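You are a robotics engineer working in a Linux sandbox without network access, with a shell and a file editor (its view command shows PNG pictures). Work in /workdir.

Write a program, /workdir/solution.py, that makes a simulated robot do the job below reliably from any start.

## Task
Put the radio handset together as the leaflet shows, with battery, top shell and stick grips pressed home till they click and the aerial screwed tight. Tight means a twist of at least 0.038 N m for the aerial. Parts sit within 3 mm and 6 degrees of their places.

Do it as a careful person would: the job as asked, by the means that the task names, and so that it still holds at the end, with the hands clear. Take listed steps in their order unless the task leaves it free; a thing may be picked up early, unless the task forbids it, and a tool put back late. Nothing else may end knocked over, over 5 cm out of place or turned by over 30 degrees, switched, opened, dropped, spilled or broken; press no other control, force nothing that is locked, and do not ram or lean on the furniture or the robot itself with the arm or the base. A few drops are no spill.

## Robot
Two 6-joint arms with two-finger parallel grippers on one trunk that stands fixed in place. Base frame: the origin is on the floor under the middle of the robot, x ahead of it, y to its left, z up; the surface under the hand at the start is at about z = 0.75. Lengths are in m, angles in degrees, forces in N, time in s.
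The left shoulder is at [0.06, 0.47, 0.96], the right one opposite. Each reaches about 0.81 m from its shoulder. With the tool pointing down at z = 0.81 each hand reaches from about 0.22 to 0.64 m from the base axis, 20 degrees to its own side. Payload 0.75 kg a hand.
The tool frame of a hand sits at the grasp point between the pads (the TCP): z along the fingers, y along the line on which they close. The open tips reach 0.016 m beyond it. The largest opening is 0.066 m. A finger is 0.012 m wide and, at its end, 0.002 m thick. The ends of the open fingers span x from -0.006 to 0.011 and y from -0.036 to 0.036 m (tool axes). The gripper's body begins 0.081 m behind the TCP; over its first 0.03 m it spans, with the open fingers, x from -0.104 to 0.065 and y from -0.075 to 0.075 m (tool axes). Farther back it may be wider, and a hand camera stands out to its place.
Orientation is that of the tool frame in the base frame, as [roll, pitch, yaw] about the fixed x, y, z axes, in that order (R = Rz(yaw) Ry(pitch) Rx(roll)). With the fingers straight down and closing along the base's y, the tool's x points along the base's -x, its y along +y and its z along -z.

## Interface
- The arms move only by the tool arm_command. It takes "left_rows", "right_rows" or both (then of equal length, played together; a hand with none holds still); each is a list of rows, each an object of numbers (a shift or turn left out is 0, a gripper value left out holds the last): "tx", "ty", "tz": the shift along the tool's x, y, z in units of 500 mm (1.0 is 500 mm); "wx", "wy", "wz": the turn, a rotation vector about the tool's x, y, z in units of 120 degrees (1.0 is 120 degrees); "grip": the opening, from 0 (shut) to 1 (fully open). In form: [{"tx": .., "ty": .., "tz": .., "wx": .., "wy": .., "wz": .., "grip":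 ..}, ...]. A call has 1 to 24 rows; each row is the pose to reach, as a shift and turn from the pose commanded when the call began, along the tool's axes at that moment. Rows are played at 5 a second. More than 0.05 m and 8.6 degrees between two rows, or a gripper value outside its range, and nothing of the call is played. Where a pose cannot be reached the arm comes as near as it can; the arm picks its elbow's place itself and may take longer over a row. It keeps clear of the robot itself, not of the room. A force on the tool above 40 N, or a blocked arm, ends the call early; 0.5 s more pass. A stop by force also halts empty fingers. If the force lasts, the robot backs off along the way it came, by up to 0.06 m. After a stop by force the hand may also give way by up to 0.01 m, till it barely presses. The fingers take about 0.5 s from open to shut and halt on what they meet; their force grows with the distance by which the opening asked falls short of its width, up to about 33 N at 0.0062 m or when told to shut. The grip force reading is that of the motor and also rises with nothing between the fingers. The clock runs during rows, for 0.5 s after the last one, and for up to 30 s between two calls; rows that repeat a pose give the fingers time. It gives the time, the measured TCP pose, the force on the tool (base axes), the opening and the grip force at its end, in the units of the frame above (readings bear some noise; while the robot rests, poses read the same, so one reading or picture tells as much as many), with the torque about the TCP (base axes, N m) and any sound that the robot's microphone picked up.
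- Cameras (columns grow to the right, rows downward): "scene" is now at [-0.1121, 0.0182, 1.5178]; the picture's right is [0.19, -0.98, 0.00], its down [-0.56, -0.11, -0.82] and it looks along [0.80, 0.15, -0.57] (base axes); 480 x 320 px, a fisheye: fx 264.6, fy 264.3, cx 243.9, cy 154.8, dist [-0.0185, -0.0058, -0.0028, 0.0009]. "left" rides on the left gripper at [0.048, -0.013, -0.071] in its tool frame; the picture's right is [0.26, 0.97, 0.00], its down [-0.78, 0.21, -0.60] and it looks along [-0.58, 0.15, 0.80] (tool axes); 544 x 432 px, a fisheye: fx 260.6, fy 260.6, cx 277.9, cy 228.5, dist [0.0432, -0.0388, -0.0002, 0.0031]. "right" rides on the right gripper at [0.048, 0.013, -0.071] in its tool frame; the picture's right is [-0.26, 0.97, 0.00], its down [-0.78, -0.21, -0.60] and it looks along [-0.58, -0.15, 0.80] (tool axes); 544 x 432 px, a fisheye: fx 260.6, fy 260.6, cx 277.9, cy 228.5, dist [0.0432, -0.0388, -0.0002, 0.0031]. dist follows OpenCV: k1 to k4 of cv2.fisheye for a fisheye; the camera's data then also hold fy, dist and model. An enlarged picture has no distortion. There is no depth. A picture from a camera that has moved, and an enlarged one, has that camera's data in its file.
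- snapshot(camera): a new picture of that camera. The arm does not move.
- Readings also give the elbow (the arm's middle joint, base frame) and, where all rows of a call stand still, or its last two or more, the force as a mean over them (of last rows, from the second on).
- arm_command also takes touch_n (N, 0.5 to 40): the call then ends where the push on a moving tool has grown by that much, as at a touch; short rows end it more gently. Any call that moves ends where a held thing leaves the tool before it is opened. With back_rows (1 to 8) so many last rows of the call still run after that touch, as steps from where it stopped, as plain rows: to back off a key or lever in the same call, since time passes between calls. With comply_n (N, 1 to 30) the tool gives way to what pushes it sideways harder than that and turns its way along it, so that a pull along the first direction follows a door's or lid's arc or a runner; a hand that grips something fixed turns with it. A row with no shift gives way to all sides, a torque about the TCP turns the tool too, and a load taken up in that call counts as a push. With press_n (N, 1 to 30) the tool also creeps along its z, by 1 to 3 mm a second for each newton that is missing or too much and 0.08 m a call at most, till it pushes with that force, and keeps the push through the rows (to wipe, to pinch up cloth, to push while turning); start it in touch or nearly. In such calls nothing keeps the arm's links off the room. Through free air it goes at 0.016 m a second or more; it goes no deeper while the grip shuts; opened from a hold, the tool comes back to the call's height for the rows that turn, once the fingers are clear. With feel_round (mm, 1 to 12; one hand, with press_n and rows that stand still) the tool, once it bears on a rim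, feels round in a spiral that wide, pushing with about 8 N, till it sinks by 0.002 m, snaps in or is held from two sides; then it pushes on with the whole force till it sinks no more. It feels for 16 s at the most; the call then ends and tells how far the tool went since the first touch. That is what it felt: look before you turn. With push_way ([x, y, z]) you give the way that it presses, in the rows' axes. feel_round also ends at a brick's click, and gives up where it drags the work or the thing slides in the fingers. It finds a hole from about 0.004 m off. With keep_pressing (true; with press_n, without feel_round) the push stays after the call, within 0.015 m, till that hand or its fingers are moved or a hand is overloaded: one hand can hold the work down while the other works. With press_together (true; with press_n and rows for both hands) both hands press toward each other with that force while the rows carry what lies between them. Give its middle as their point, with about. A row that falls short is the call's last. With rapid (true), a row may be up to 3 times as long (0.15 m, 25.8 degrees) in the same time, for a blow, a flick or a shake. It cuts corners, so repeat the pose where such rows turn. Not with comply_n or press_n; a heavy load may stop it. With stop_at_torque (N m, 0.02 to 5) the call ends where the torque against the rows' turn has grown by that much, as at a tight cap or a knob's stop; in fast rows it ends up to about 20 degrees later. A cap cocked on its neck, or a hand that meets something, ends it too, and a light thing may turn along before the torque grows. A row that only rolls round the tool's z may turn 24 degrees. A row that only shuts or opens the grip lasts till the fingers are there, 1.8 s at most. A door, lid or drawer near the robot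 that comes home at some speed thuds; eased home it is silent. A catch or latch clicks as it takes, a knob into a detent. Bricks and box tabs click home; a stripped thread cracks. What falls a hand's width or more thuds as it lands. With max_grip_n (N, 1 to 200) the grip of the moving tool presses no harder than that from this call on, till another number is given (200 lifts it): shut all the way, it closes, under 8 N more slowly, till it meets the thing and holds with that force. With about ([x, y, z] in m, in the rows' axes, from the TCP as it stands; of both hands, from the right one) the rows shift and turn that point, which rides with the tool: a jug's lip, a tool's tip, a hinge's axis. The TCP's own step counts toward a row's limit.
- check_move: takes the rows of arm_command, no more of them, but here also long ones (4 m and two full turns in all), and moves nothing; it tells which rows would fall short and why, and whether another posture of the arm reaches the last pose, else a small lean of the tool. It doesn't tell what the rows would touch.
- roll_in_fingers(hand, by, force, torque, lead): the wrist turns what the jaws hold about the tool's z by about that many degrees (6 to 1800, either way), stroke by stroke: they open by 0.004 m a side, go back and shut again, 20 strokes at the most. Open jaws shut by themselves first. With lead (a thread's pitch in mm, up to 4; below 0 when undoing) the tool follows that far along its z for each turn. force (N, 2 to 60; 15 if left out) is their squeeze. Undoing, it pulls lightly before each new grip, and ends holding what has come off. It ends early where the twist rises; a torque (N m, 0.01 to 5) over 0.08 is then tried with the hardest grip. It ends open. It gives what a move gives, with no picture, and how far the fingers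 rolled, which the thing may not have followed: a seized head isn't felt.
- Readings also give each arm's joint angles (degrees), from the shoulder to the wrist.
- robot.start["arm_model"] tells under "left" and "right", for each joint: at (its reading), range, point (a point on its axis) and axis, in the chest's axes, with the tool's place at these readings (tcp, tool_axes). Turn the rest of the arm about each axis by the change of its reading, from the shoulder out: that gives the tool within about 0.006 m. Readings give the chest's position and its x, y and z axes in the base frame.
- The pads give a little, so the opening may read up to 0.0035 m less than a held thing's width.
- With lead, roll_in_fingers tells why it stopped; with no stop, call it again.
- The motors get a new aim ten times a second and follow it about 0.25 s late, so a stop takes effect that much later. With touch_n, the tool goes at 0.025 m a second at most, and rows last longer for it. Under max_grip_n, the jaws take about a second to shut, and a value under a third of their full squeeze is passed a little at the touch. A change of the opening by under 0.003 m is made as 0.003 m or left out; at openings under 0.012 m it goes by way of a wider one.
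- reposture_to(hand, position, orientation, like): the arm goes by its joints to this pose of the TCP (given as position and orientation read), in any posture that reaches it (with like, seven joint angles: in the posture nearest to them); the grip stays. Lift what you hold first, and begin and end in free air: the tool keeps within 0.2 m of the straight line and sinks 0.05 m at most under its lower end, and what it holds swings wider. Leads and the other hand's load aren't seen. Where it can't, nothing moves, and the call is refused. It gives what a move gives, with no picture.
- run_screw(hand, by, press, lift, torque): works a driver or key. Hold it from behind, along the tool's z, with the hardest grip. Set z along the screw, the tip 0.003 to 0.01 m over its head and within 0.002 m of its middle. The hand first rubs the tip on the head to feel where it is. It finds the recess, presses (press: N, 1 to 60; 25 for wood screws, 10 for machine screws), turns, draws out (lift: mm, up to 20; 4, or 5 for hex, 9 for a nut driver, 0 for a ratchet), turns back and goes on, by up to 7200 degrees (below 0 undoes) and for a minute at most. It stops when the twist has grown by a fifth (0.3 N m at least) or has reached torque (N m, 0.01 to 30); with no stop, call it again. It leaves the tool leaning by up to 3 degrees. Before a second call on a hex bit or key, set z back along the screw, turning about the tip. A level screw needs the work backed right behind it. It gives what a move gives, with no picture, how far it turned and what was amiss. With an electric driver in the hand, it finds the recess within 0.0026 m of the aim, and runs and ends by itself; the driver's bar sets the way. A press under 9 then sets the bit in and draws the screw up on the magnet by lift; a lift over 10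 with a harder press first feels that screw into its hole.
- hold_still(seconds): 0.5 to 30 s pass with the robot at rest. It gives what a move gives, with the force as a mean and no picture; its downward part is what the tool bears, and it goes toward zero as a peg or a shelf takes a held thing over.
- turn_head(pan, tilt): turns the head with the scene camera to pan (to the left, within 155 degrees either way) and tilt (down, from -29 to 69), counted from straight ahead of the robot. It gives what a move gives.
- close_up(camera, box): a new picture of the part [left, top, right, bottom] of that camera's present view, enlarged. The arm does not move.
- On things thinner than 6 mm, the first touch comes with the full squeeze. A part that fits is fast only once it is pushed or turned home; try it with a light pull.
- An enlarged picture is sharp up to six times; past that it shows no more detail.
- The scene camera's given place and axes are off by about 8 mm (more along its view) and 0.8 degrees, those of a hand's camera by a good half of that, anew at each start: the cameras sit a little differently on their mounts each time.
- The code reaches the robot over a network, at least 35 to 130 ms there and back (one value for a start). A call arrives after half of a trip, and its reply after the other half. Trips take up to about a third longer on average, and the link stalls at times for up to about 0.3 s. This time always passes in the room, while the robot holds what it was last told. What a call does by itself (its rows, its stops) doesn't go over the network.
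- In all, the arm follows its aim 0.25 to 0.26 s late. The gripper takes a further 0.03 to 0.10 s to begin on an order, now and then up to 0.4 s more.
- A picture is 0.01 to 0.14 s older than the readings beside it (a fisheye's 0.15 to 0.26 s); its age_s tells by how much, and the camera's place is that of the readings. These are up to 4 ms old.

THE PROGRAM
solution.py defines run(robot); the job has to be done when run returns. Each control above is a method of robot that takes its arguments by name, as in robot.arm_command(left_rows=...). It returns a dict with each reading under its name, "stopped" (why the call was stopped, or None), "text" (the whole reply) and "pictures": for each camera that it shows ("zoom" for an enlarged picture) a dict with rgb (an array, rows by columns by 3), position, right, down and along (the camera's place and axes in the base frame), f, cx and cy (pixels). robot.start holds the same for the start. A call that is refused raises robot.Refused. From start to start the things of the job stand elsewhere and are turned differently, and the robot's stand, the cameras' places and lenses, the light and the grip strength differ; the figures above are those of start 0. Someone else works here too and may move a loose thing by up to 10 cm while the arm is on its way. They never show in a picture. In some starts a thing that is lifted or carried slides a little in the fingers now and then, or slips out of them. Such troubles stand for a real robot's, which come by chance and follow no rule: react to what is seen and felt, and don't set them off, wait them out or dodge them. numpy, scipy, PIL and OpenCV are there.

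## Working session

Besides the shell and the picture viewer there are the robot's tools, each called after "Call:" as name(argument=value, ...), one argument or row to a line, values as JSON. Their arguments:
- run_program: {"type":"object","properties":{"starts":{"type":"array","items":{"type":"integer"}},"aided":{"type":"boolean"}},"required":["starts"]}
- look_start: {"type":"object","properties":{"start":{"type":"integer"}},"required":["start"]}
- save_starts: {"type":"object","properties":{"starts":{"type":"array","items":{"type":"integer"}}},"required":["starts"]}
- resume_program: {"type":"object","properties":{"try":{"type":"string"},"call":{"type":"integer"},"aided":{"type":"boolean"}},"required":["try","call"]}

Start 0 reads:
time: 0.0
left_position: [0.368, 0.1984, 1.0248]
left_orientation: [179.2, -0.9, 179.8]
left_wrist_force: [0.6, -0.5, 0.3]
left_ft_torque: [0.0, 0.01, -0.04]
left_width: 0.066
left_grip_force: 0.1
left_joint angles: [41.4, 10.9, 0.0, 82.6, 0.0, 87.7, 41.2]
left_elbow: [0.1469, 0.3941, 1.2431]
right_position: [0.3388, -0.0952, 0.9707]
right_orientation: [-178.9, -0.7, -179.7]
right_wrist_force: [0.2, -0.5, 0.7]
right_ft_torque: [-0.02, 0.04, -0.01]
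right_width: 0.066
right_grip_force: 0.0
right_joint angles: [53.4, 23.6, 0.0, 74.3, 0.0, 83.5, 53.0]
right_elbow: [0.164, -0.33, 1.211]
chest position: [0.0002, 0.0, 0.9601]
chest axes: [[1.0, -0.0002, 0.0], [0.0002, 1.0, 0.0], [0.0, 0.0, 1.0]]
head pan, tilt: [10.8, 35.0]
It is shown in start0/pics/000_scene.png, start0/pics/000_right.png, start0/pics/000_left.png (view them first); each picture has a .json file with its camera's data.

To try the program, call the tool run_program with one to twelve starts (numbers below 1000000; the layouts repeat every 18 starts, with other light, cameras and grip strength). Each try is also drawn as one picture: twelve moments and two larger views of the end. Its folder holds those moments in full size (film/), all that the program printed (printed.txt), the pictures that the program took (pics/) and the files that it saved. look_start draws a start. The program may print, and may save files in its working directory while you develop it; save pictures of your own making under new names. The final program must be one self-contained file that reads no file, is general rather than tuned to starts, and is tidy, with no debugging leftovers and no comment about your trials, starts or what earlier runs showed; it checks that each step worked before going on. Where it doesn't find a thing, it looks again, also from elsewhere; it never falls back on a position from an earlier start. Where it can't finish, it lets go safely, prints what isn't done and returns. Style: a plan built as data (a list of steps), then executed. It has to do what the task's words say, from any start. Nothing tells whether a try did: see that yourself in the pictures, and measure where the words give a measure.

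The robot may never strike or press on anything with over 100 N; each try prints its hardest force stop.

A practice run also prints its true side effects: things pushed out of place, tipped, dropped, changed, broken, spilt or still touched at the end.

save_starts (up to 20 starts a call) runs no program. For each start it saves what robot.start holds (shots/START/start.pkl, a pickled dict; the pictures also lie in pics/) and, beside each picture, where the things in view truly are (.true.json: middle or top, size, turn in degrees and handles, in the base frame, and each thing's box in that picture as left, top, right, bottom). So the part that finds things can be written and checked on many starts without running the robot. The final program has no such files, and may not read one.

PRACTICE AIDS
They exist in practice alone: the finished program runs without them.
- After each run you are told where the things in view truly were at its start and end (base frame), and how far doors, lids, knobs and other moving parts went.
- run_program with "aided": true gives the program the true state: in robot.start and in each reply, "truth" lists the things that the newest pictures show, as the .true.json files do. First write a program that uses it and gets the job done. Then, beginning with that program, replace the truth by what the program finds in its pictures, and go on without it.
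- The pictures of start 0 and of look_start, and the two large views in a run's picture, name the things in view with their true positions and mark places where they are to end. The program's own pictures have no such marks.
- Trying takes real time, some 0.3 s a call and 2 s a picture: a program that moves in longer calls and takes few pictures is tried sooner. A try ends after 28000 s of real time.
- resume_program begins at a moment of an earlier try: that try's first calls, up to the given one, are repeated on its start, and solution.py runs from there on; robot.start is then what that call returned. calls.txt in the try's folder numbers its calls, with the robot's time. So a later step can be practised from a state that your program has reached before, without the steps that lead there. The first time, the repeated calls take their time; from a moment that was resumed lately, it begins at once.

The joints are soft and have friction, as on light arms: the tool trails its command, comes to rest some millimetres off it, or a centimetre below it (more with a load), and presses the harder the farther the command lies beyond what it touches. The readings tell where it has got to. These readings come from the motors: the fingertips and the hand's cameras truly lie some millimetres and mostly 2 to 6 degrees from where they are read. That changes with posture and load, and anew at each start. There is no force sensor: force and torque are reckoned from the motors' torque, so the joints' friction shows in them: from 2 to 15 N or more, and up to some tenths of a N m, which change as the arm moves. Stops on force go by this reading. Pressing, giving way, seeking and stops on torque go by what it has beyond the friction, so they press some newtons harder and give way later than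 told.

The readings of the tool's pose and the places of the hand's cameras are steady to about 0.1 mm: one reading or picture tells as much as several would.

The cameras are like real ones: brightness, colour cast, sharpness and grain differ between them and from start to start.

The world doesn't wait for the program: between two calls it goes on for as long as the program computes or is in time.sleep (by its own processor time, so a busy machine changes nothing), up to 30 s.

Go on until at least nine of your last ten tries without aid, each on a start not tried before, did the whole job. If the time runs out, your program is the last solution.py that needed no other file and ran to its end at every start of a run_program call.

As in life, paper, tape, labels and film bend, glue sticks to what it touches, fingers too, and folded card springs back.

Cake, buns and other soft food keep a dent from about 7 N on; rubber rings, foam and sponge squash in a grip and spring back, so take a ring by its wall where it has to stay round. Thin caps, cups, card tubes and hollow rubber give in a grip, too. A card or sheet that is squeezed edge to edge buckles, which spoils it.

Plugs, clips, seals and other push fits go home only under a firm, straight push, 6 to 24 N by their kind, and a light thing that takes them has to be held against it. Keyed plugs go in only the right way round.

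```bash
cd /workdir; ls -laR . | head -50; for f in start0/pics/*.json; do echo $f; cat $f; echo; done; nproc; free -g; python3 -c "import numpy, scipy, cv2, PIL; print(numpy.__version__, scipy.__version__, cv2.__version__, PIL.__version__)"; python3 --version
```

```text
.:
total 16
drwxr-xr-x  4 agent agent 4096 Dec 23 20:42 .
drwxr-xr-x 22 root  root  4096 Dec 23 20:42 ..
drwxr-xr-x  2 agent agent 4096 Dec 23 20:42 pics
drwxr-xr-x  3 agent agent 4096 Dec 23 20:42 start0

./pics:
total 8
drwxr-xr-x 2 agent agent 4096 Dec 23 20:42 .
drwxr-xr-x 4 agent agent 4096 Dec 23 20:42 ..

./start0:
total 12
drwxr-xr-x 3 agent agent 4096 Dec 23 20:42 .
drwxr-xr-x 4 agent agent 4096 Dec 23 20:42 ..
drwxr-xr-x 2 agent agent 4096 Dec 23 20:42 pics

./start0/pics:
total 952
drwxr-xr-x 2 agent agent   4096 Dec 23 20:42 .
drwxr-xr-x 3 agent agent   4096 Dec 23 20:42 ..
-rw-r--r-- 1 agent agent    272 Jan  1  1970 000_left.json
-rw-r--r-- 1 agent agent 365968 Jan  1  1970 000_left.png
-rw-r--r-- 1 agent agent    277 Jan  1  1970 000_right.json
-rw-r--r-- 1 agent agent 362064 Jan  1  1970 000_right.png
-rw-r--r-- 1 agent agent    276 Jan  1  1970 000_scene.json
-rw-r--r-- 1 agent agent 218406 Jan  1  1970 000_scene.png
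start0/pics/000_left.json
{"position": [0.3208, 0.186, 1.0964], "right": [-0.2526, 0.9674, 0.0179], "down": [0.7851, 0.194, 0.5882], "along": [0.5656, 0.1626, -0.8085], "f": 260.6, "cx": 277.9, "cy": 228.5, "fy": 260.6, "dist": [0.0432, -0.0388, -0.0002, 0.0031], "model": "fisheye", "age_s": 0.22}
start0/pics/000_right.json
{"position": [0.2938, -0.0829, 1.0419], "right": [0.2511, 0.9678, -0.021], "down": [0.7839, -0.1905, 0.5909], "along": [0.5679, -0.1648, -0.8064], "f": 260.6, "cx": 277.9, "cy": 228.5, "fy": 260.6, "dist": [0.0432, -0.0388, -0.0002, 0.0031], "model": "fisheye", "age_s": 0.205}
start0/pics/000_scene.json
{"position": [-0.1121, 0.0182, 1.5178], "right": [0.1873, -0.9823, 0.0], "down": [-0.5638, -0.1075, -0.8189], "along": [0.8044, 0.1534, -0.574], "f": 264.6, "cx": 243.9, "cy": 154.8, "fy": 264.3, "dist": [-0.0185, -0.0058, -0.0028, 0.0009], "model": "fisheye", "age_s": 0.227}
2
               total        used        free      shared  buff/cache   available
Mem:               3           0           3           0           0           3
Swap:              0           0           0
2.3.5 1.16.1 4.12.0 12.3.0
Python 3.13.15
```

View /workdir/start0/pics/000_scene.png

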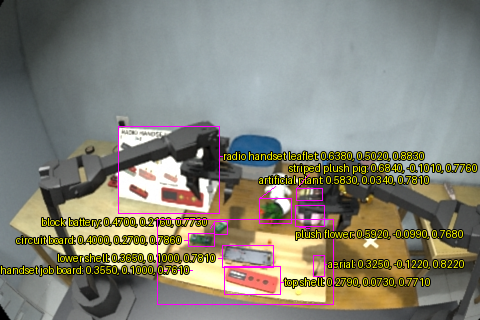

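View /workdir/start0/pics/000_right.png

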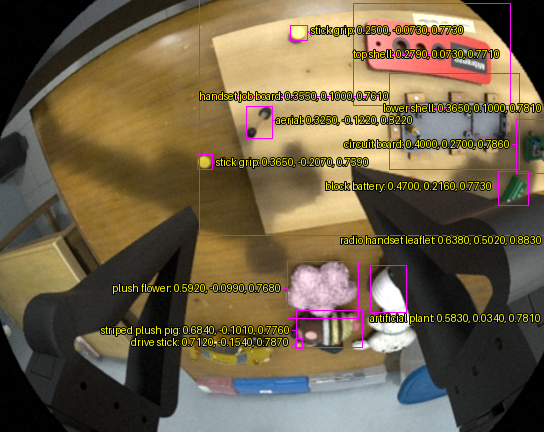

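View /workdir/start0/pics/000_left.png

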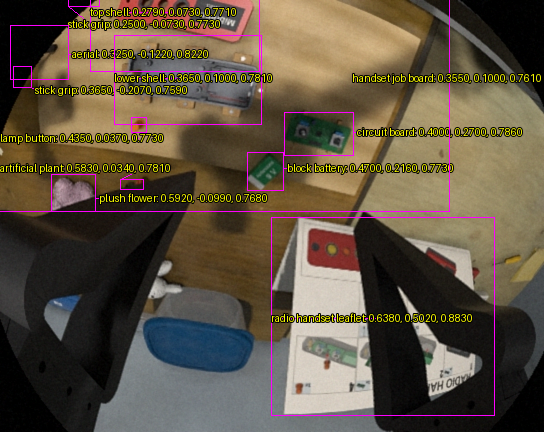

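Call:
save_starts(
  starts=[0,1,2,3,4,5,6,7,8,9,10,11,12,13,14,15,16,17],
)

```text
shots/0: start.pkl, pics/000_scene.true.json, pics/000_right.true.json, pics/000_left.true.json
shots/1: start.pkl, pics/000_scene.true.json, pics/000_right.true.json, pics/000_left.true.json
shots/2: start.pkl, pics/000_scene.true.json, pics/000_right.true.json, pics/000_left.true.json
shots/3: start.pkl, pics/000_scene.true.json, pics/000_right.true.json, pics/000_left.true.json
shots/4: start.pkl, pics/000_scene.true.json, pics/000_right.true.json, pics/000_left.true.json
shots/5: start.pkl, pics/000_scene.true.json, pics/000_right.true.json, pics/000_left.true.json
shots/6: start.pkl, pics/000_scene.true.json, pics/000_right.true.json, pics/000_left.true.json
shots/7: start.pkl, pics/000_scene.true.json, pics/000_right.true.json, pics/000_left.true.json
shots/8: start.pkl, pics/000_scene.true.json, pics/000_right.true.json, pics/000_left.true.json
shots/9: start.pkl, pics/000_scene.true.json, pics/000_right.true.json, pics/000_left.true.json
shots/10: start.pkl, pics/000_scene.true.json, pics/000_right.true.json, pics/000_left.true.json
shots/11: start.pkl, pics/000_scene.true.json, pics/000_right.true.json, pics/000_left.true.json
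shots/12: start.pkl, pics/000_scene.true.json, pics/000_right.true.json, pics/000_left.true.json
shots/13: start.pkl, pics/000_scene.true.json, pics/000_right.true.json, pics/000_left.true.json
shots/14: start.pkl, pics/000_scene.true.json, pics/000_right.true.json, pics/000_left.true.json
shots/15: start.pkl, pics/000_scene.true.json, pics/000_right.true.json, pics/000_left.true.json
shots/16: start.pkl, pics/000_scene.true.json, pics/000_right.true.json, pics/000_left.true.json
shots/17: start.pkl, pics/000_scene.true.json, pics/000_right.true.json, pics/000_left.true.json
```

Call:
look_start(
  start=1,
)

```text
time: 0.0
left_position: [0.3872, 0.3239, 1.0424]
left_orientation: [179.5, -1.0, 179.9]
left_wrist_force: [0.9, 0.8, 0.0]
left_ft_torque: [-0.03, -0.05, 0.02]
left_width: 0.0659
left_grip_force: 0.2
left_joint angles: [24.1, 0.6, 0.0, 92.7, -0.1, 87.9, 24.0]
left_elbow: [0.1169, 0.4441, 1.2589]
right_position: [0.3411, -0.0859, 0.9708]
right_orientation: [-179.0, -0.8, -179.6]
right_wrist_force: [0.7, -0.7, 0.8]
right_ft_torque: [0.0, -0.01, -0.03]
right_width: 0.0659
right_grip_force: 0.0
right_joint angles: [53.8, 25.4, 0.0, 71.3, 0.1, 84.6, 53.3]
right_elbow: [0.168, -0.3228, 1.205]
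chest position: [-0.0, 0.0002, 0.96]
chest axes: [[1.0, 0.0, 0.0], [0.0, 1.0, 0.0], [0.0, 0.0, 1.0]]
head pan, tilt: [-2.1, 68.8]
pictures: runs/002_start1/pics/000_scene.png, runs/002_start1/pics/000_right.png, runs/002_start1/pics/000_left.png
```

```bash
cd /workdir; ls -R shots/0; for f in shots/0/pics/*.true.json; do echo $f; cat $f; echo; done; python3 -c "
import pickle
d=pickle.load(open('shots/0/start.pkl','rb'))
for k,v in d.items():
    if k=='pictures':
        for c,p in v.items(): print(c,{a:(b.shape if a=='rgb' else b) for a,b in p.items()})
    else: print(k,':',v)
"
```

```text
shots/0:
pics
start.pkl

shots/0/pics:
000_left.json
000_left.png
000_left.true.json
000_right.json
000_right.png
000_right.true.json
000_scene.json
000_scene.png
000_scene.true.json
shots/0/pics/000_left.true.json
{"time_s": 0.0, "things": [{"name": "circuit board", "centre": [0.4, 0.27, 0.786], "size": [0.08, 0.038, 0.029], "yaw": -90.0, "tilt": 0, "foot_top_z": [0.772, 0.801], "box": [284, 112, 353, 155]}, {"name": "lamp button", "centre": [0.435, 0.037, 0.773], "size": [0.015, 0.015, 0.018], "yaw": -41.0, "tilt": 0, "foot_top_z": [0.764, 0.782], "box": [131, 117, 146, 132]}, {"name": "block battery", "centre": [0.47, 0.216, 0.773], "size": [0.048, 0.026, 0.017], "yaw": 151.0, "tilt": 0, "foot_top_z": [0.764, 0.781], "box": [247, 152, 283, 190]}, {"name": "top shell", "centre": [0.279, 0.073, 0.771], "size": [0.16, 0.054, 0.014], "yaw": -97.0, "tilt": 0, "foot_top_z": [0.764, 0.778], "box": [90, -43, 259, 71]}, {"name": "stick grip", "centre": [0.365, -0.207, 0.759], "size": [0.015, 0.015, 0.018], "yaw": -38.0, "tilt": 0, "foot_top_z": [0.75, 0.768], "box": [13, 66, 31, 87]}, {"name": "stick grip", "centre": [0.25, -0.073, 0.773], "size": [0.015, 0.015, 0.018], "yaw": 30.0, "tilt":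 0, "foot_top_z": [0.764, 0.782], "box": [68, -21, 99, 6]}, {"name": "aerial", "centre": [0.325, -0.122, 0.822], "size": [0.012, 0.012, 0.117], "yaw": -90.0, "tilt": 0, "foot_top_z": [0.764, 0.881], "box": [10, 25, 68, 79]}, {"name": "lower shell", "centre": [0.365, 0.1, 0.781], "size": [0.16, 0.054, 0.035], "yaw": -90.0, "tilt": 0, "foot_top_z": [0.764, 0.799], "box": [114, 35, 261, 124]}, {"name": "handset job board", "centre": [0.355, 0.1, 0.761], "size": [0.52, 0.25, 0.023], "yaw": -90.0, "tilt": 0, "foot_top_z": [0.75, 0.773], "box": [-17, -55, 449, 211]}, {"name": "plush flower", "centre": [0.592, -0.099, 0.768], "corners": [[0.65, -0.105, 0.769], [0.601, -0.044, 0.769], [0.544, -0.118, 0.768], [0.596, -0.152, 0.765]], "top_z": 0.786, "box": [51, 174, 95, 211]}, {"name": "artificial plant", "centre": [0.583, 0.034, 0.781], "size": [0.114, 0.075, 0.114], "yaw": -129.0, "tilt": 88, "foot_top_z": [0.727, 0.834], "box": [120, 179, 143, 189]}, {"name": "striped plush pig", "centre": [0.684, -0.101, 0.776], "corners": [[0.709, -0.069, 0.776], [0.679, -0.046, 0.767], [0.66, -0.138, 0.777], [0.69, -0.15, 0.785]], "top_z": 0.803}, {"name": "drive stick", "centre": [0.712, -0.154, 0.787], "moves": "turns", "axis": [0.69, -0.72, 0.0], "pivot": [0.712, -0.154, 0.771], "now": -0.0, "shut_open": [0.0, 25.0]}, {"name": "radio handset leaflet", "centre": [0.638, 0.502, 0.883], "size": [0.42, 0.193, 0.265], "yaw": -89.0, "tilt": 0, "foot_top_z": [0.75, 1.015], "box": [271, 217, 494, 415]}]}
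shots/0/pics/000_right.true.json
{"time_s": 0.0, "things": [{"name": "circuit board", "centre": [0.4, 0.27, 0.786], "size": [0.08, 0.038, 0.029], "yaw": -90.0, "tilt": 0, "foot_top_z": [0.772, 0.801], "box": [516, 119, 563, 173]}, {"name": "lamp button", "centre": [0.435, 0.037, 0.773], "size": [0.015, 0.015, 0.018], "yaw": -41.0, "tilt": 0, "foot_top_z": [0.764, 0.782]}, {"name": "block battery", "centre": [0.47, 0.216, 0.773], "size": [0.048, 0.026, 0.017], "yaw": 151.0, "tilt": 0, "foot_top_z": [0.764, 0.781], "box": [498, 171, 528, 205]}, {"name": "top shell", "centre": [0.279, 0.073, 0.771], "size": [0.16, 0.054, 0.014], "yaw": -97.0, "tilt": 0, "foot_top_z": [0.764, 0.778], "box": [353, 3, 510, 105]}, {"name": "stick grip", "centre": [0.365, -0.207, 0.759], "size": [0.015, 0.015, 0.018], "yaw": -38.0, "tilt": 0, "foot_top_z": [0.75, 0.768], "box": [197, 154, 212, 169]}, {"name": "stick grip", "centre": [0.25, -0.073, 0.773], "size": [0.015, 0.015, 0.018], "yaw": 30.0, "tilt": 0, "foot_top_z": [0.764, 0.782], "box": [290, 25, 307, 40]}, {"name": "aerial", "centre": [0.325, -0.122, 0.822], "size": [0.012, 0.012, 0.117], "yaw": -90.0, "tilt": 0, "foot_top_z": [0.764, 0.881], "box": [246, 106, 272, 138]}, {"name": "lower shell", "centre": [0.365, 0.1, 0.781], "size": [0.16, 0.054, 0.035], "yaw": -90.0, "tilt": 0, "foot_top_z": [0.764, 0.799], "box": [389, 73, 519, 169]}, {"name": "handset job board", "centre": [0.355, 0.1, 0.761], "size": [0.52, 0.25, 0.023], "yaw": -90.0, "tilt": 0, "foot_top_z": [0.75, 0.773], "box": [199, -40, 573, 235]}, {"name": "plush flower", "centre": [0.592, -0.099, 0.768], "corners": [[0.65, -0.105, 0.769], [0.601, -0.044, 0.769], [0.544, -0.118, 0.768], [0.596, -0.152, 0.765]], "top_z": 0.786, "box": [287, 261, 358, 318]}, {"name": "artificial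 plant", "centre": [0.583, 0.034, 0.781], "size": [0.114, 0.075, 0.114], "yaw": -129.0, "tilt": 88, "foot_top_z": [0.727, 0.834], "box": [370, 265, 406, 312]}, {"name": "striped plush pig", "centre": [0.684, -0.101, 0.776], "corners": [[0.709, -0.069, 0.776], [0.679, -0.046, 0.767], [0.66, -0.138, 0.777], [0.69, -0.15, 0.785]], "top_z": 0.803, "box": [296, 310, 362, 347]}, {"name": "drive stick", "centre": [0.712, -0.154, 0.787], "moves": "turns", "axis": [0.69, -0.72, 0.0], "pivot": [0.712, -0.154, 0.771], "now": -0.0, "shut_open": [0.0, 25.0], "box": [295, 338, 302, 348]}, {"name": "radio handset leaflet", "centre": [0.638, 0.502, 0.883], "size": [0.42, 0.193, 0.265], "yaw": -89.0, "tilt": 0, "foot_top_z": [0.75, 1.015], "box": [561, 206, 573, 273]}]}
shots/0/pics/000_scene.true.json
{"time_s": 0.0, "things": [{"name": "circuit board", "centre": [0.4, 0.27, 0.786], "size": [0.08, 0.038, 0.029], "yaw": -90.0, "tilt": 0, "foot_top_z": [0.772, 0.801], "box": [188, 233, 214, 246]}, {"name": "lamp button", "centre": [0.435, 0.037, 0.773], "size": [0.015, 0.015, 0.018], "yaw": -41.0, "tilt": 0, "foot_top_z": [0.764, 0.782]}, {"name": "block battery", "centre": [0.47, 0.216, 0.773], "size": [0.048, 0.026, 0.017], "yaw": 151.0, "tilt": 0, "foot_top_z": [0.764, 0.781], "box": [214, 221, 227, 234]}, {"name": "top shell", "centre": [0.279, 0.073, 0.771], "size": [0.16, 0.054, 0.014], "yaw": -97.0, "tilt": 0, "foot_top_z": [0.764, 0.778], "box": [224, 266, 280, 294]}, {"name": "stick grip", "centre": [0.365, -0.207, 0.759], "size": [0.015, 0.015, 0.018], "yaw": -38.0, "tilt": 0, "foot_top_z": [0.75, 0.768]}, {"name": "stick grip", "centre": [0.25, -0.073, 0.773], "size": [0.015, 0.015, 0.018], "yaw": 30.0, "tilt": 0, "foot_top_z": [0.764, 0.782]}, {"name": "aerial", "centre": [0.325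, -0.122, 0.822], "size": [0.012, 0.012, 0.117], "yaw": -90.0, "tilt": 0, "foot_top_z": [0.764, 0.881], "box": [313, 255, 324, 276]}, {"name": "lower shell", "centre": [0.365, 0.1, 0.781], "size": [0.16, 0.054, 0.035], "yaw": -90.0, "tilt": 0, "foot_top_z": [0.764, 0.799], "box": [222, 245, 273, 267]}, {"name": "handset job board", "centre": [0.355, 0.1, 0.761], "size": [0.52, 0.25, 0.023], "yaw": -90.0, "tilt": 0, "foot_top_z": [0.75, 0.773], "box": [157, 219, 333, 304]}, {"name": "plush flower", "centre": [0.592, -0.099, 0.768], "corners": [[0.65, -0.105, 0.769], [0.601, -0.044, 0.769], [0.544, -0.118, 0.768], [0.596, -0.152, 0.765]], "top_z": 0.786, "box": [295, 205, 324, 226]}, {"name": "artificial plant", "centre": [0.583, 0.034, 0.781], "size": [0.114, 0.075, 0.114], "yaw": -129.0, "tilt": 88, "foot_top_z": [0.727, 0.834], "box": [259, 198, 291, 223]}, {"name": "striped plush pig", "centre": [0.684, -0.101, 0.776], "corners": [[0.709, -0.069, 0.776], [0.679, -0.046, 0.767], [0.66, -0.138, 0.777], [0.69, -0.15, 0.785]], "top_z": 0.803, "box": [296, 188, 322, 200]}, {"name": "drive stick", "centre": [0.712, -0.154, 0.787], "moves": "turns", "axis": [0.69, -0.72, 0.0], "pivot": [0.712, -0.154, 0.771], "now": -0.0, "shut_open": [0.0, 25.0]}, {"name": "radio handset leaflet", "centre": [0.638, 0.502, 0.883], "size": [0.42, 0.193, 0.265], "yaw": -89.0, "tilt": 0, "foot_top_z": [0.75, 1.015], "box": [118, 126, 219, 213]}]}
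stopped : None
text : time: 0.0
left_position: [0.368, 0.1984, 1.0248]
left_orientation: [179.2, -0.9, 179.8]
left_wrist_force: [0.6, -0.5, 0.3]
left_ft_torque: [0.0, 0.01, -0.04]
left_width: 0.066
left_grip_force: 0.1
left_joint angles: [41.4, 10.9, 0.0, 82.6, 0.0, 87.7, 41.2]
left_elbow: [0.1469, 0.3941, 1.2431]
right_position: [0.3388, -0.0952, 0.9707]
right_orientation: [-178.9, -0.7, -179.7]
right_wrist_force: [0.2, -0.5, 0.7]
right_ft_torque: [-0.02, 0.04, -0.01]
right_width: 0.066
right_grip_force: 0.0
right_joint angles: [53.4, 23.6, 0.0, 74.3, 0.0, 83.5, 53.0]
right_elbow: [0.164, -0.33, 1.211]
chest position: [0.0002, 0.0, 0.9601]
chest axes: [[1.0, -0.0002, 0.0], [0.0002, 1.0, 0.0], [0.0, 0.0, 1.0]]
head pan, tilt: [10.8, 35.0]
time : 0.0
left_position : [0.368, 0.1984, 1.0248]
left_orientation : [179.2, -0.9, 179.8]
left_wrist_force : [0.6, -0.5, 0.3]
left_ft_torque : [0.0, 0.01, -0.04]
left_width : 0.066
left_grip_force : 0.1
left_joint angles : [41.4, 10.9, 0.0, 82.6, 0.0, 87.7, 41.2]
left_elbow : [0.1469, 0.3941, 1.2431]
right_position : [0.3388, -0.0952, 0.9707]
right_orientation : [-178.9, -0.7, -179.7]
right_wrist_force : [0.2, -0.5, 0.7]
right_ft_torque : [-0.02, 0.04, -0.01]
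right_width : 0.066
right_grip_force : 0.0
right_joint angles : [53.4, 23.6, 0.0, 74.3, 0.0, 83.5, 53.0]
right_elbow : [0.164, -0.33, 1.211]
chest position : [0.0002, 0.0, 0.9601]
chest axes : [[1.0, -0.0002, 0.0], [0.0002, 1.0, 0.0], [0.0, 0.0, 1.0]]
head pan, tilt : [10.8, 35.0]
scene {'position': array([-0.1121,  0.0182,  1.5178]), 'right': array([ 0.1873, -0.9823,  0.    ]), 'down': array([-0.5638, -0.1075, -0.8189]), 'along': array([ 0.8044,  0.1534, -0.574 ]), 'f': 264.6, 'cx': 243.9, 'cy': 154.8, 'fy': 264.3, 'dist': array([-0.0185, -0.0058, -0.0028,  0.0009]), 'model': 'fisheye', 'age_s': 0.227, 'rgb': (320, 480, 3)}
right {'position': array([ 0.2938, -0.0829,  1.0419]), 'right': array([ 0.2511,  0.9678, -0.021 ]), 'down': array([ 0.7839, -0.1905,  0.5909]), 'along': array([ 0.5679, -0.1648, -0.8064]), 'f': 260.6, 'cx': 277.9, 'cy': 228.5, 'fy': 260.6, 'dist': array([ 0.0432, -0.0388, -0.0002,  0.0031]), 'model': 'fisheye', 'age_s': 0.205, 'rgb': (432, 544, 3)}
left {'position': array([0.3208, 0.186 , 1.0964]), 'right': array([-0.2526,  0.9674,  0.0179]), 'down': array([0.7851, 0.194 , 0.5882]), 'along': array([ 0.5656,  0.1626, -0.8085]), 'f': 260.6, 'cx': 277.9, 'cy': 228.5, 'fy': 260.6, 'dist': array([ 0.0432, -0.0388, -0.0002,  0.0031]), 'model': 'fisheye', 'age_s': 0.22, 'rgb': (432, 544, 3)}
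arm_model : {'left': {'at': [41.4, 10.94, 0.0, 82.64, -0.01, 87.69, 41.17], 'range': [[-175.0, 175.0], [-104.0, 70.0], [0.0, 0.0], [2.0, 178.0], [-175.0, 175.0], [-105.0, 126.0], [-175.0, 175.0]], 'point': [[0.06, 0.47, -0.048], [0.06, 0.47, 0.0], [0.06, 0.47, 0.0], [0.1466, 0.3937, 0.2832], [0.2963, 0.2617, 0.2708], [0.3712, 0.1957, 0.2645], [0.3694, 0.1972, 0.1598]], 'axis': [[0.0, 0.0, -1.0], [0.6613, 0.7501, 0.0], [0.0, 0.0, 0.0], [0.6613, 0.7501, 0.0], [-0.7487, 0.66, 0.0624], [0.6613, 0.7501, 0.0003], [0.0165, -0.0149, 0.9998]], 'slides': [False, False, False, False, False, False, False], 'tcp': [0.368, 0.1986, 0.0648], 'tool_axes': [[-0.9999, 0.0031, 0.0157], [0.0033, 0.9999, 0.0148], [-0.0157, 0.0149, -0.9998]]}, 'right': {'at': [53.38, 23.57, 0.0, 74.28, -0.02, 83.47, 53.05], 'range': [[-175.0, 175.0], [-104.0, 70.0], [0.0, 0.0], [2.0, 178.0], [-175.0, 175.0], [-105.0, 126.0], [-175.0, 175.0]], 'point': [[0.06, -0.47, -0.0481], [0.06, -0.47, 0.0], [0.06, -0.47, 0.0], [0.1641, -0.3299, 0.2512], [0.2823, -0.1709, 0.2239], [0.3414, -0.0914, 0.2102], [0.34, -0.0934, 0.1055]], 'axis': [[0.0, 0.0, 1.0], [-0.8026, 0.5966, 0.0], [0.0, 0.0, 0.0], [-0.8026, 0.5966, 0.0], [0.591, 0.7951, -0.1365], [-0.8026, 0.5965, -0.0003], [-0.0135, -0.0186, -0.9997]], 'slides': [False, False, False, False, False, False, False], 'tcp': [0.3388, -0.0951, 0.0105], 'tool_axes': [[-0.9999, -0.0048, 0.0128], [-0.0051, 0.9998, -0.0185], [-0.0127, -0.0186, -0.9997]]}}
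```

View /workdir/runs/002_start1/pics/000_scene.png

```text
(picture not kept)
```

```bash
cd /workdir; cat > tab.py <<'E'
import json,glob,pickle,sys
names=['handset job board','lower shell','circuit board','lamp button','block battery','top shell','stick grip','aerial','radio handset leaflet']
for s in range(18):
    T={}
    other=set()
    for f in glob.glob(f'shots/{s}/pics/*.true.json'):
        for t in json.load(open(f))['things']:
            if t['name'] in names: T[(t['name'],tuple(t['centre']))]=t
            else: other.add((t['name'],tuple(t['centre'][:2])))
    d=pickle.load(open(f'shots/{s}/start.pkl','rb'))
    print('== start',s,d['left_position'],d['right_position'],d['head pan, tilt'], d['chest position'])
    for n in names:
        for k,t in T.items():
            if k[0]==n: print('   ',n,t['centre'],t['yaw'],t['tilt'],t['size'] if s<2 else '')
    print('    other',sorted(other))
E
python3 tab.py
```

```text
== start 0 [0.368, 0.1984, 1.0248] [0.3388, -0.0952, 0.9707] [10.8, 35.0] [0.0002, 0.0, 0.9601]
    handset job board [0.355, 0.1, 0.761] -90.0 0 [0.52, 0.25, 0.023]
    lower shell [0.365, 0.1, 0.781] -90.0 0 [0.16, 0.054, 0.035]
    circuit board [0.4, 0.27, 0.786] -90.0 0 [0.08, 0.038, 0.029]
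    lamp button [0.435, 0.037, 0.773] -41.0 0 [0.015, 0.015, 0.018]
    block battery [0.47, 0.216, 0.773] 151.0 0 [0.048, 0.026, 0.017]
    top shell [0.279, 0.073, 0.771] -97.0 0 [0.16, 0.054, 0.014]
    stick grip [0.365, -0.207, 0.759] -38.0 0 [0.015, 0.015, 0.018]
    stick grip [0.25, -0.073, 0.773] 30.0 0 [0.015, 0.015, 0.018]
    aerial [0.325, -0.122, 0.822] -90.0 0 [0.012, 0.012, 0.117]
    radio handset leaflet [0.638, 0.502, 0.883] -89.0 0 [0.42, 0.193, 0.265]
    other [('artificial plant', (0.583, 0.034)), ('drive stick', (0.712, -0.154)), ('plush flower', (0.592, -0.099)), ('striped plush pig', (0.684, -0.101))]
== start 1 [0.3872, 0.3239, 1.0424] [0.3411, -0.0859, 0.9708] [-2.1, 68.8] [-0.0, 0.0002, 0.96]
    handset job board [0.355, 0.0, 0.761] -90.0 0 [0.52, 0.25, 0.023]
    lower shell [0.365, 0.0, 0.781] -90.0 0 [0.16, 0.054, 0.035]
    circuit board [0.4, 0.17, 0.786] -90.0 0 [0.08, 0.038, 0.029]
    lamp button [0.501, 0.084, 0.756] 88.0 95 [0.015, 0.015, 0.018]
    block battery [0.305, 0.21, 0.773] 31.0 0 [0.048, 0.026, 0.017]
    top shell [0.407, -0.226, 0.771] -75.0 0 [0.16, 0.054, 0.014]
    stick grip [0.245, 0.173, 0.773] -68.0 0 [0.015, 0.015, 0.018]
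    stick grip [0.269, -0.134, 0.773] -164.0 0 [0.015, 0.015, 0.018]
    aerial [0.325, -0.222, 0.822] -90.0 0 [0.012, 0.012, 0.117]
    radio handset leaflet [0.612, 0.369, 0.883] -91.0 0 [0.42, 0.193, 0.265]
    other [('artificial plant', (0.583, -0.066)), ('plush flower', (0.592, -0.199)), ('plush puppy', (0.74, -0.069)), ('striped plush pig', (0.684, -0.201))]
== start 2 [0.3208, 0.149, 1.0147] [0.2722, -0.0972, 1.0604] [-7.0, 50.4] [-0.0001, 0.0001, 0.9601]
    handset job board [0.355, 0.0, 0.761] -90.0 0 
    lower shell [0.365, 0.0, 0.781] -90.0 0 
    circuit board [0.4, 0.17, 0.786] -90.0 0 
    lamp button [0.417, 0.019, 0.773] -4.0 0 
    block battery [0.438, 0.092, 0.773] -86.0 0 
    top shell [0.478, -0.252, 0.767] 93.0 11 
    stick grip [0.414, -0.056, 0.773] 177.0 0 
    stick grip [0.449, -0.055, 0.773] -173.0 0 
    aerial [0.325, -0.222, 0.822] -90.0 0 
    radio handset leaflet [0.602, 0.387, 0.883] -91.0 0 
    other [('artificial plant', (0.583, -0.066)), ('plush flower', (0.592, -0.199))]
== start 3 [0.4289, 0.3088, 1.0351] [0.3355, -0.1065, 0.9708] [22.7, 68.8] [-0.0001, 0.0, 0.96]
    handset job board [0.355, 0.1, 0.761] -90.0 0 
    lower shell [0.365, 0.1, 0.781] -90.0 0 
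    circuit board [0.4, 0.27, 0.786] -90.0 0 
    lamp button [0.268, 0.026, 0.773] -175.0 0 
    block battery [0.461, 0.161, 0.773] -13.0 0 
    top shell [0.413, -0.193, 0.767] 122.0 7 
    stick grip [0.459, -0.087, 0.773] 36.0 0 
    stick grip [0.419, -0.046, 0.773] -112.0 0 
    aerial [0.325, -0.122, 0.822] -90.0 0 
    radio handset leaflet [0.595, 0.5, 0.883] -90.0 0 
    other [('artificial plant', (0.583, 0.034)), ('drive stick', (0.712, -0.154)), ('plush flower', (0.592, -0.099)), ('striped plush pig', (0.684, -0.101))]
== start 4 [0.3492, 0.2293, 0.9996] [0.2794, -0.0707, 1.0452] [-1.0, 67.5] [0.0, 0.0, 0.9599]
    handset job board [0.355, 0.1, 0.761] -90.0 0 
    lower shell [0.365, 0.1, 0.781] -90.0 0 
    circuit board [0.4, 0.27, 0.786] -90.0 0 
    lamp button [0.269, 0.007, 0.773] 44.0 0 
    block battery [0.448, 0.054, 0.773] 97.0 0 
    top shell [0.367, -0.188, 0.765] 169.0 12 
    stick grip [0.476, 0.207, 0.773] -39.0 0 
    stick grip [0.349, 0.22, 0.773] -63.0 0 
    aerial [0.325, -0.122, 0.822] -90.0 0 
    radio handset leaflet [0.612, 0.491, 0.883] -85.0 0 
    other [('artificial plant', (0.583, 0.034)), ('plush flower', (0.592, -0.099))]
== start 5 [0.3688, 0.3502, 1.058] [0.3421, -0.0841, 1.0179] [23.5, 68.8] [0.0002, -0.0001, 0.9599]
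    handset job board [0.355, 0.1, 0.761] -90.0 0 
    lower shell [0.365, 0.1, 0.781] -90.0 0 
    circuit board [0.4, 0.27, 0.786] -90.0 0 
    lamp button [0.426, 0.073, 0.773] -33.0 0 
    block battery [0.257, 0.276, 0.773] 45.0 0 
    top shell [0.43, -0.072, 0.771] -90.0 0 
    stick grip [0.251, -0.105, 0.773] -35.0 0 
    stick grip [0.278, -0.173, 0.759] 111.0 0 
    aerial [0.325, -0.122, 0.822] -90.0 0 
    radio handset leaflet [0.618, 0.481, 0.883] -92.0 0 
    other [('artificial plant', (0.583, 0.034)), ('drive stick', (0.712, -0.154)), ('plush flower', (0.592, -0.099)), ('striped plush pig', (0.684, -0.101))]
== start 6 [0.3023, 0.1848, 1.0704] [0.345, -0.0689, 0.9975] [-30.0, 40.5] [-0.0002, 0.0, 0.9601]
    handset job board [0.405, 0.0, 0.761] -90.0 0 
    lower shell [0.415, 0.0, 0.781] -90.0 0 
    circuit board [0.45, 0.17, 0.786] -90.0 0 
    lamp button [0.501, 0.113, 0.773] 76.0 0 
    block battery [0.329, 0.098, 0.773] -52.0 0 
    top shell [0.455, -0.215, 0.771] -88.0 0 
    stick grip [0.392, 0.194, 0.773] 36.0 0 
    stick grip [0.3, -0.204, 0.773] 33.0 0 
    aerial [0.375, -0.222, 0.822] -90.0 0 
    other [('artificial plant', (0.633, -0.066)), ('plush flower', (0.642, -0.199))]
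== start 7 [0.3998, 0.2382, 0.9944] [0.3455, -0.0655, 0.993] [9.6, 34.2] [0.0, -0.0001, 0.96]
    handset job board [0.355, 0.05, 0.761] -90.0 0 
    lower shell [0.365, 0.05, 0.781] -90.0 0 
    circuit board [0.4, 0.22, 0.786] -90.0 0 
    lamp button [0.271, -0.121, 0.773] -163.0 0 
    block battery [0.269, 0.162, 0.773] 122.0 0 
    top shell [0.399, -0.223, 0.769] -68.0 9 
    stick grip [0.449, 0.008, 0.773] 119.0 0 
    stick grip [0.266, -0.243, 0.759] -171.0 0 
    aerial [0.325, -0.172, 0.822] -90.0 0 
    radio handset leaflet [0.613, 0.433, 0.883] -88.0 0 
    other [('artificial plant', (0.583, -0.016)), ('plush flower', (0.592, -0.149)), ('striped plush pig', (0.684, -0.151))]
== start 8 [0.3464, 0.066, 0.9699] [0.3618, -0.2092, 1.0442] [1.0, 34.2] [0.0, 0.0, 0.9602]
    handset job board [0.355, -0.05, 0.761] -90.0 0 
    lower shell [0.365, -0.05, 0.781] -90.0 0 
    circuit board [0.4, 0.12, 0.786] -90.0 0 
    lamp button [0.446, 0.043, 0.773] -18.0 0 
    block battery [0.266, -0.08, 0.773] 76.0 0 
    top shell [0.43, -0.239, 0.771] 69.0 0 
    stick grip [0.25, 0.003, 0.773] -144.0 0 
    stick grip [0.288, -0.34, 0.759] -45.0 0 
    aerial [0.325, -0.272, 0.822] -90.0 0 
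    radio handset leaflet [0.61, 0.341, 0.883] -86.0 0 
    other [('artificial plant', (0.583, -0.116)), ('drive stick', (0.712, -0.304)), ('plush flower', (0.592, -0.249)), ('striped plush pig', (0.684, -0.251))]
== start 9 [0.3549, 0.221, 1.0672] [0.3465, -0.057, 0.9959] [-18.4, 53.2] [0.0001, -0.0, 0.96]
    handset job board [0.405, 0.05, 0.761] -90.0 0 
    lower shell [0.415, 0.05, 0.781] -90.0 0 
    circuit board [0.45, 0.22, 0.786] -90.0 0 
    lamp button [0.298, -0.086, 0.773] 119.0 0 
    block battery [0.5, 0.099, 0.773] -132.0 0 
    top shell [0.481, -0.224, 0.769] 139.0 10 
    stick grip [0.32, 0.122, 0.773] 120.0 0 
    stick grip [0.288, 0.062, 0.773] 90.0 0 
    aerial [0.375, -0.172, 0.822] -90.0 0 
    radio handset leaflet [0.657, 0.428, 0.883] -90.0 0 
    other [('artificial plant', (0.633, -0.016)), ('plush flower', (0.642, -0.149))]
== start 10 [0.3052, 0.1812, 1.099] [0.3229, -0.1427, 1.0116] [11.4, 44.6] [-0.0, 0.0, 0.9601]
    handset job board [0.355, 0.05, 0.761] -90.0 0 
    lower shell [0.365, 0.05, 0.781] -90.0 0 
    circuit board [0.4, 0.22, 0.786] -90.0 0 
    lamp button [0.283, -0.041, 0.773] 23.0 0 
    block battery [0.477, 0.218, 0.773] -29.0 0 
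    top shell [0.45, -0.181, 0.771] -23.0 0 
    stick grip [0.279, -0.223, 0.759] 30.0 0 
    stick grip [0.424, 0.012, 0.773] -149.0 0 
    aerial [0.325, -0.172, 0.822] -90.0 0 
    other [('artificial plant', (0.583, -0.016)), ('plush flower', (0.592, -0.149)), ('striped plush pig', (0.684, -0.151))]
== start 11 [0.4053, 0.4021, 1.0585] [0.2859, -0.0309, 1.0536] [0.7, 61.0] [0.0001, -0.0001, 0.96]
    handset job board [0.455, 0.1, 0.761] -90.0 0 
    lower shell [0.465, 0.1, 0.781] -90.0 0 
    circuit board [0.5, 0.27, 0.786] -90.0 0 
    lamp button [0.55, -0.094, 0.773] -139.0 0 
    block battery [0.576, 0.306, 0.773] -166.0 0 
    top shell [0.423, -0.218, 0.757] 8.0 0 
    stick grip [0.339, 0.279, 0.773] -91.0 0 
    stick grip [0.533, 0.037, 0.773] -71.0 0 
    aerial [0.425, -0.122, 0.822] -90.0 0 
    radio handset leaflet [0.726, 0.5, 0.883] -90.0 0 
    other []
== start 12 [0.3261, 0.1373, 1.0102] [0.2656, -0.1141, 1.0744] [9.5, 55.9] [0.0002, 0.0002, 0.9601]
    handset job board [0.405, -0.05, 0.761] -90.0 0 
    lower shell [0.415, -0.05, 0.781] -90.0 0 
    circuit board [0.45, 0.12, 0.786] -90.0 0 
    lamp button [0.309, -0.021, 0.773] 132.0 0 
    block battery [0.354, 0.141, 0.773] 14.0 0 
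    top shell [0.47, -0.29, 0.771] -96.0 0 
    stick grip [0.305, 0.152, 0.773] 79.0 0 
    stick grip [0.394, -0.318, 0.759] 100.0 0 
    aerial [0.375, -0.272, 0.822] -90.0 0 
    radio handset leaflet [0.675, 0.318, 0.883] -90.0 0 
    other []
== start 13 [0.2812, 0.0676, 1.0533] [0.325, -0.2638, 1.0999] [3.9, 42.0] [0.0001, 0.0001, 0.96]
    handset job board [0.355, -0.05, 0.761] -90.0 0 
    lower shell [0.365, -0.05, 0.781] -90.0 0 
    circuit board [0.4, 0.12, 0.786] -90.0 0 
    lamp button [0.298, -0.284, 0.773] 80.0 0 
    block battery [0.445, -0.113, 0.773] 40.0 0 
    top shell [0.402, -0.312, 0.771] 71.0 10 
    stick grip [0.499, -0.245, 0.759] -9.0 0 
    stick grip [0.255, -0.157, 0.773] -168.0 0 
    aerial [0.325, -0.272, 0.822] -90.0 0 
    other [('artificial plant', (0.583, -0.116)), ('plush flower', (0.592, -0.249))]
== start 14 [0.3627, 0.2621, 1.0531] [0.3427, -0.0819, 1.0231] [-22.7, 68.8] [0.0001, -0.0, 0.96]
    handset job board [0.355, 0.1, 0.761] -90.0 0 
    lower shell [0.365, 0.1, 0.781] -90.0 0 
    circuit board [0.4, 0.27, 0.786] -90.0 0 
    lamp button [0.25, -0.021, 0.773] 110.0 0 
    block battery [0.507, 0.177, 0.759] -128.0 0 
    top shell [0.43, -0.072, 0.771] -90.0 0 
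    stick grip [0.424, -0.177, 0.759] 79.0 0 
    stick grip [0.35, -0.044, 0.773] 99.0 0 
    aerial [0.325, -0.122, 0.822] -90.0 0 
    radio handset leaflet [0.605, 0.493, 0.883] -89.0 0 
    other [('artificial plant', (0.583, 0.034)), ('plush flower', (0.592, -0.099)), ('striped plush pig', (0.684, -0.101))]
== start 15 [0.2766, 0.086, 1.0622] [0.2614, -0.1236, 1.0884] [-2.5, 68.8] [0.0001, -0.0001, 0.9602]
    handset job board [0.455, -0.05, 0.761] -90.0 0 
    lower shell [0.465, -0.05, 0.781] -90.0 0 
    circuit board [0.5, 0.12, 0.786] -90.0 0 
    lamp button [0.415, 0.045, 0.773] 18.0 0 
    block battery [0.421, 0.105, 0.773] -117.0 0 
    top shell [0.548, -0.329, 0.764] 42.0 16 
    stick grip [0.404, -0.124, 0.773] -158.0 0 
    stick grip [0.336, 0.082, 0.773] 62.0 0 
    aerial [0.425, -0.272, 0.822] -90.0 0 
    other []
== start 16 [0.3096, 0.1733, 1.0842] [0.3367, -0.1025, 0.971] [30.1, 58.3] [-0.0, 0.0001, 0.96]
    handset job board [0.355, 0.05, 0.761] -90.0 0 
    lower shell [0.365, 0.05, 0.781] -90.0 0 
    circuit board [0.4, 0.22, 0.786] -90.0 0 
    lamp button [0.375, -0.056, 0.773] -157.0 0 
    block battery [0.466, 0.26, 0.773] 24.0 0 
    top shell [0.43, -0.122, 0.771] -90.0 0 
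    stick grip [0.39, -0.251, 0.759] -169.0 0 
    stick grip [0.495, -0.196, 0.759] 25.0 0 
    aerial [0.325, -0.172, 0.822] -90.0 0 
    other [('artificial plant', (0.583, -0.016)), ('drive stick', (0.712, -0.204)), ('plush flower', (0.592, -0.149)), ('striped plush pig', (0.684, -0.151))]
== start 17 [0.3583, 0.216, 1.0459] [0.2716, -0.0987, 1.0794] [22.6, 68.8] [0.0001, -0.0, 0.9599]
    handset job board [0.355, 0.05, 0.761] -90.0 0 
    lower shell [0.365, 0.05, 0.781] -90.0 0 
    circuit board [0.4, 0.22, 0.786] -90.0 0 
    lamp button [0.304, -0.112, 0.773] -52.0 0 
    block battery [0.257, 0.04, 0.773] -95.0 0 
    top shell [0.413, -0.143, 0.771] -56.0 0 
    stick grip [0.278, -0.007, 0.773] -177.0 0 
    stick grip [0.373, -0.252, 0.759] -137.0 0 
    aerial [0.325, -0.172, 0.822] -90.0 0 
    radio handset leaflet [0.644, 0.457, 0.883] -90.0 0 
    other [('artificial plant', (0.583, -0.016))]
```

```bash
cd /workdir; cat > solution.py <<'E'
import numpy as np
from PIL import Image
def run(robot):
    r=robot.turn_head(pan=30,tilt=40)
    print(r['text']); print(r.keys(), r['pictures'].keys())
    # move the left hand back
    rows=[{'tx':0.04*(i+1),'ty':-0.04*(i+1),'tz':0.0} for i in range(5)]
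    r=robot.arm_command(left_rows=rows)
    print(r['text']); print(r.keys(), r['pictures'].keys())
    r=robot.snapshot(camera='scene')
    print(r['text']); print(r.keys(), r['pictures'].keys())
    r=robot.close_up(camera='scene',box=[170,80,330,200])
    print(r['text']); print(r.keys(), r['pictures'].keys())
    print({k:(v.shape if k=='rgb' else v) for k,v in r['pictures']['zoom'].items()})
    r=robot.check_move(left_rows=[{'tx':-0.8,'ty':0,'tz':0.0}])
    print(r)
    print([a for a in dir(robot) if not a.startswith('_')])
E
```

```text
(no output)
```

Call:
run_program(
  starts=[0],
)

```text
start 0: the program ran to its end; ended at 3 s after 5 calls; force stops 0; side effects: none; picture: runs/003_start0/film.png
truly, at the start (base frame, m): circuit board middle [0.4, 0.27, 0.786], turned -90.0 degrees; lamp button middle [0.435, 0.037, 0.773], turned -41.0 degrees; block battery middle [0.47, 0.216, 0.773], turned 151.0 degrees; top shell middle [0.279, 0.073, 0.771], turned -97.0 degrees; stick grip middle [0.365, -0.207, 0.759], turned -38.0 degrees; stick grip middle [0.25, -0.073, 0.773], turned 30.0 degrees; aerial middle [0.325, -0.122, 0.822], turned -90.0 degrees; lower shell middle [0.365, 0.1, 0.781], turned -90.0 degrees; handset job board middle [0.355, 0.1, 0.761], turned -90.0 degrees; plush flower middle [0.592, -0.099, 0.768]; artificial plant middle [0.583, 0.034, 0.781], turned -129.0 degrees; striped plush pig middle [0.684, -0.101, 0.776]; drive stick middle [0.712, -0.154, 0.787], turned to -0.0 degrees (shut 0.0, open 25.0); radio handset leaflet middle [0.638, 0.502, 0.883], turned -89.0 degrees
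truly, at the end (base frame, m): circuit board middle [0.4, 0.27, 0.786], turned -90.0 degrees; lamp button middle [0.435, 0.037, 0.773], turned -41.0 degrees; block battery middle [0.47, 0.216, 0.773], turned 151.0 degrees; top shell middle [0.279, 0.073, 0.771], turned -97.0 degrees; stick grip middle [0.365, -0.207, 0.759], turned -38.0 degrees; stick grip middle [0.25, -0.073, 0.773], turned 30.0 degrees; aerial middle [0.325, -0.122, 0.822], turned -90.0 degrees; lower shell middle [0.365, 0.1, 0.781], turned -90.0 degrees; handset job board middle [0.355, 0.1, 0.761], turned -90.0 degrees; plush flower middle [0.592, -0.099, 0.768]; artificial plant middle [0.583, 0.034, 0.781], turned -129.0 degrees; striped plush pig middle [0.684, -0.101, 0.776]; drive stick middle [0.712, -0.154, 0.787], turned to -0.0 degrees (shut 0.0, open 25.0)
truly, parts that move: drive stick turns from 0 (shut) to 25 (open) degrees: -0 at the start, -0 to -0 on the way, -0 at the end
', 'text', 'time', 'left_position', 'left_orientation', 'left_wrist_force', 'left_ft_torque', 'left_width', 'left_grip_force', 'left_joint angles', 'left_elbow', 'right_position', 'right_orientation', 'right_wrist_force', 'right_ft_torque', 'right_width', 'right_grip_force', 'right_joint angles', 'right_elbow', 'chest position', 'chest axes', 'head pan, tilt', 'pictures']) dict_keys([])
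time: 2.9
left_position: [0.2689, 0.0995, 1.0266]
left_orientation: [178.8, -0.4, 179.6]
left_wrist_force: [-5.2, 8.8, -4.0]
left_ft_torque: [-0.09, -0.1, -0.12]
left_width: 0.066
left_grip_force: 0.2
left_joint angles: [60.7, 13.9, 0.0, 78.1, -0.2, 89.2, 60.2]
left_elbow: [0.1239, 0.3572, 1.2372]
right_position: [0.3388, -0.0951, 0.9707]
right_orientation: [-178.9, -0.7, -179.7]
right_wrist_force: [0.2, -0.5, 0.4]
right_ft_torque: [-0.06, 0.03, -0.03]
right_width: 0.066
right_grip_force: 0.1
right_joint angles: [53.4, 23.6, 0.0, 74.3, 0.0, 83.5, 53.0]
right_elbow: [0.164, -0.33, 1.211]
left joints allow a turn about the tool's z of: [230.0, -110.0]
chest position: [0.0002, 0.0, 0.9601]
chest axes: [[1.0, 0.0, 0.0], [0.0, 1.0, 0.0], [0.0, 0.0, 1.0]]
head pan, tilt: [29.9, 40.0]
dict_keys(['stopped', 'text', 'time', 'left_position', 'left_orientation', 'left_wrist_force', 'left_ft_torque', 'left_width', 'left_grip_force', 'left_joint angles', 'left_elbow', 'right_position', 'right_orientation', 'right_wrist_force', 'right_ft_torque', 'right_width', 'right_grip_force', 'right_joint angles', 'right_elbow', "left joints allow a turn about the tool's z of", 'chest position', 'chest axes', 'head pan, tilt', 'pictures']) dict_keys([])
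taken
dict_keys(['stopped', 'text', 'taken', 'pictures']) dict_keys(['scene'])
2.81 times; it has an f, cx and cy of its own
dict_keys(['stopped', 'text', '2.81 times; it has an f, cx and cy of its own', 'pictures']) dict_keys(['zoom'])
{'position': array([-0.1264,  0.0465,  1.5095]), 'right': array([ 0.4991, -0.8665,  0.    ]), 'down': array([-0.5569, -0.3208, -0.7661]), 'along': array([ 0.6639,  0.3824, -0.6427]), 'f': 744.3, 'cx': 220.2, 'cy': 285.6, 'age_s': 0.22, 'rgb': (480, 480, 3)}
{'stopped': None, 'text': 'left hand would fall short: row 1 (row 1: the arm is stretched; short by 0.216 m and 0.0 degrees; no clear posture reaches the last pose from here)', 'left hand would fall short': 'row 1 (row 1: the arm is stretched; short by 0.216 m and 0.0 degrees; no clear posture reaches the last pose from here)', 'pictures': {}}
['Refused', 'start']
```

```bash
cd /workdir; ls -R runs/003_start0; cat runs/003_start0/calls.txt; head -c 1500 runs/003_start0/printed.txt
```

```text
runs/003_start0:
calls.txt
film
film.png
pics
printed.txt
solution.py

runs/003_start0/film:
00_0s.png
01_0s.png
02_0s.png
03_3s.png
04_3s.png
05_3s.png
06_3s.png
07_3s.png
08_3s.png
09_3s.png
10_3s.png
11_3s.png

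runs/003_start0/pics:
000_left.json
000_left.png
000_right.json
000_right.png
000_scene.json
000_scene.png
003_scene.json
003_scene.png
004_zoom.json
004_zoom.png
1 1.3 s turn_head
2 2.9 s arm_command
3 2.9 s snapshot
4 3.0 s close_up
5 3.1 s check_move
time: 1.3
left_position: [0.3683, 0.1984, 1.0248]
left_orientation: [179.2, -0.8, 179.8]
left_wrist_force: [1.1, -1.5, 1.1]
left_ft_torque: [-0.01, 0.11, -0.01]
left_width: 0.066
left_grip_force: 0.2
left_joint angles: [41.4, 10.9, 0.0, 82.6, -0.1, 87.6, 41.2]
left_elbow: [0.1469, 0.3941, 1.2431]
right_position: [0.3388, -0.0951, 0.9707]
right_orientation: [-178.9, -0.7, -179.7]
right_wrist_force: [0.0, -0.8, 0.1]
right_ft_torque: [-0.02, 0.03, -0.02]
right_width: 0.066
right_grip_force: 0.0
right_joint angles: [53.4, 23.6, 0.0, 74.3, 0.0, 83.5, 53.0]
right_elbow: [0.164, -0.33, 1.211]
chest position: [0.0002, 0.0, 0.9601]
chest axes: [[1.0, 0.0, 0.0], [0.0, 1.0, 0.0], [0.0, 0.0, 1.0]]
head pan, tilt: [29.9, 40.0]
dict_keys(['stopped', 'text', 'time', 'left_position', 'left_orientation', 'left_wrist_force', 'left_ft_torque', 'left_width', 'left_grip_force', 'left_joint angles', 'left_elbow', 'right_position', 'right_orientation', 'right_wrist_force', 'right_ft_torque', 'right_width', 'right_grip_force', 'right_joint angles', 'right_elbow', 'chest position', 'chest axes', 'head pan, tilt', 'pictures']) dict_keys([])
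time: 2.9
left_position: [0.2689, 0.0995, 1.0266]
left_orientation: [178.8, -0.4, 179.6]
left_wrist_force: [-5.2, 8.8, -4.0]
left_ft_torque: [-0.09, -0.1, -0.12]
left_width: 0.066
left_grip_force: 0.2
left_joint angles: [60.7, 13.9, 0.0, 78.1, -0.2, 89.2, 60.2]
left_elbow: [0.1239, 0.3572, 1.2372]
right_position: [0.3388, -0.0951, 0.9707]
right_orientation: [-178.9
```

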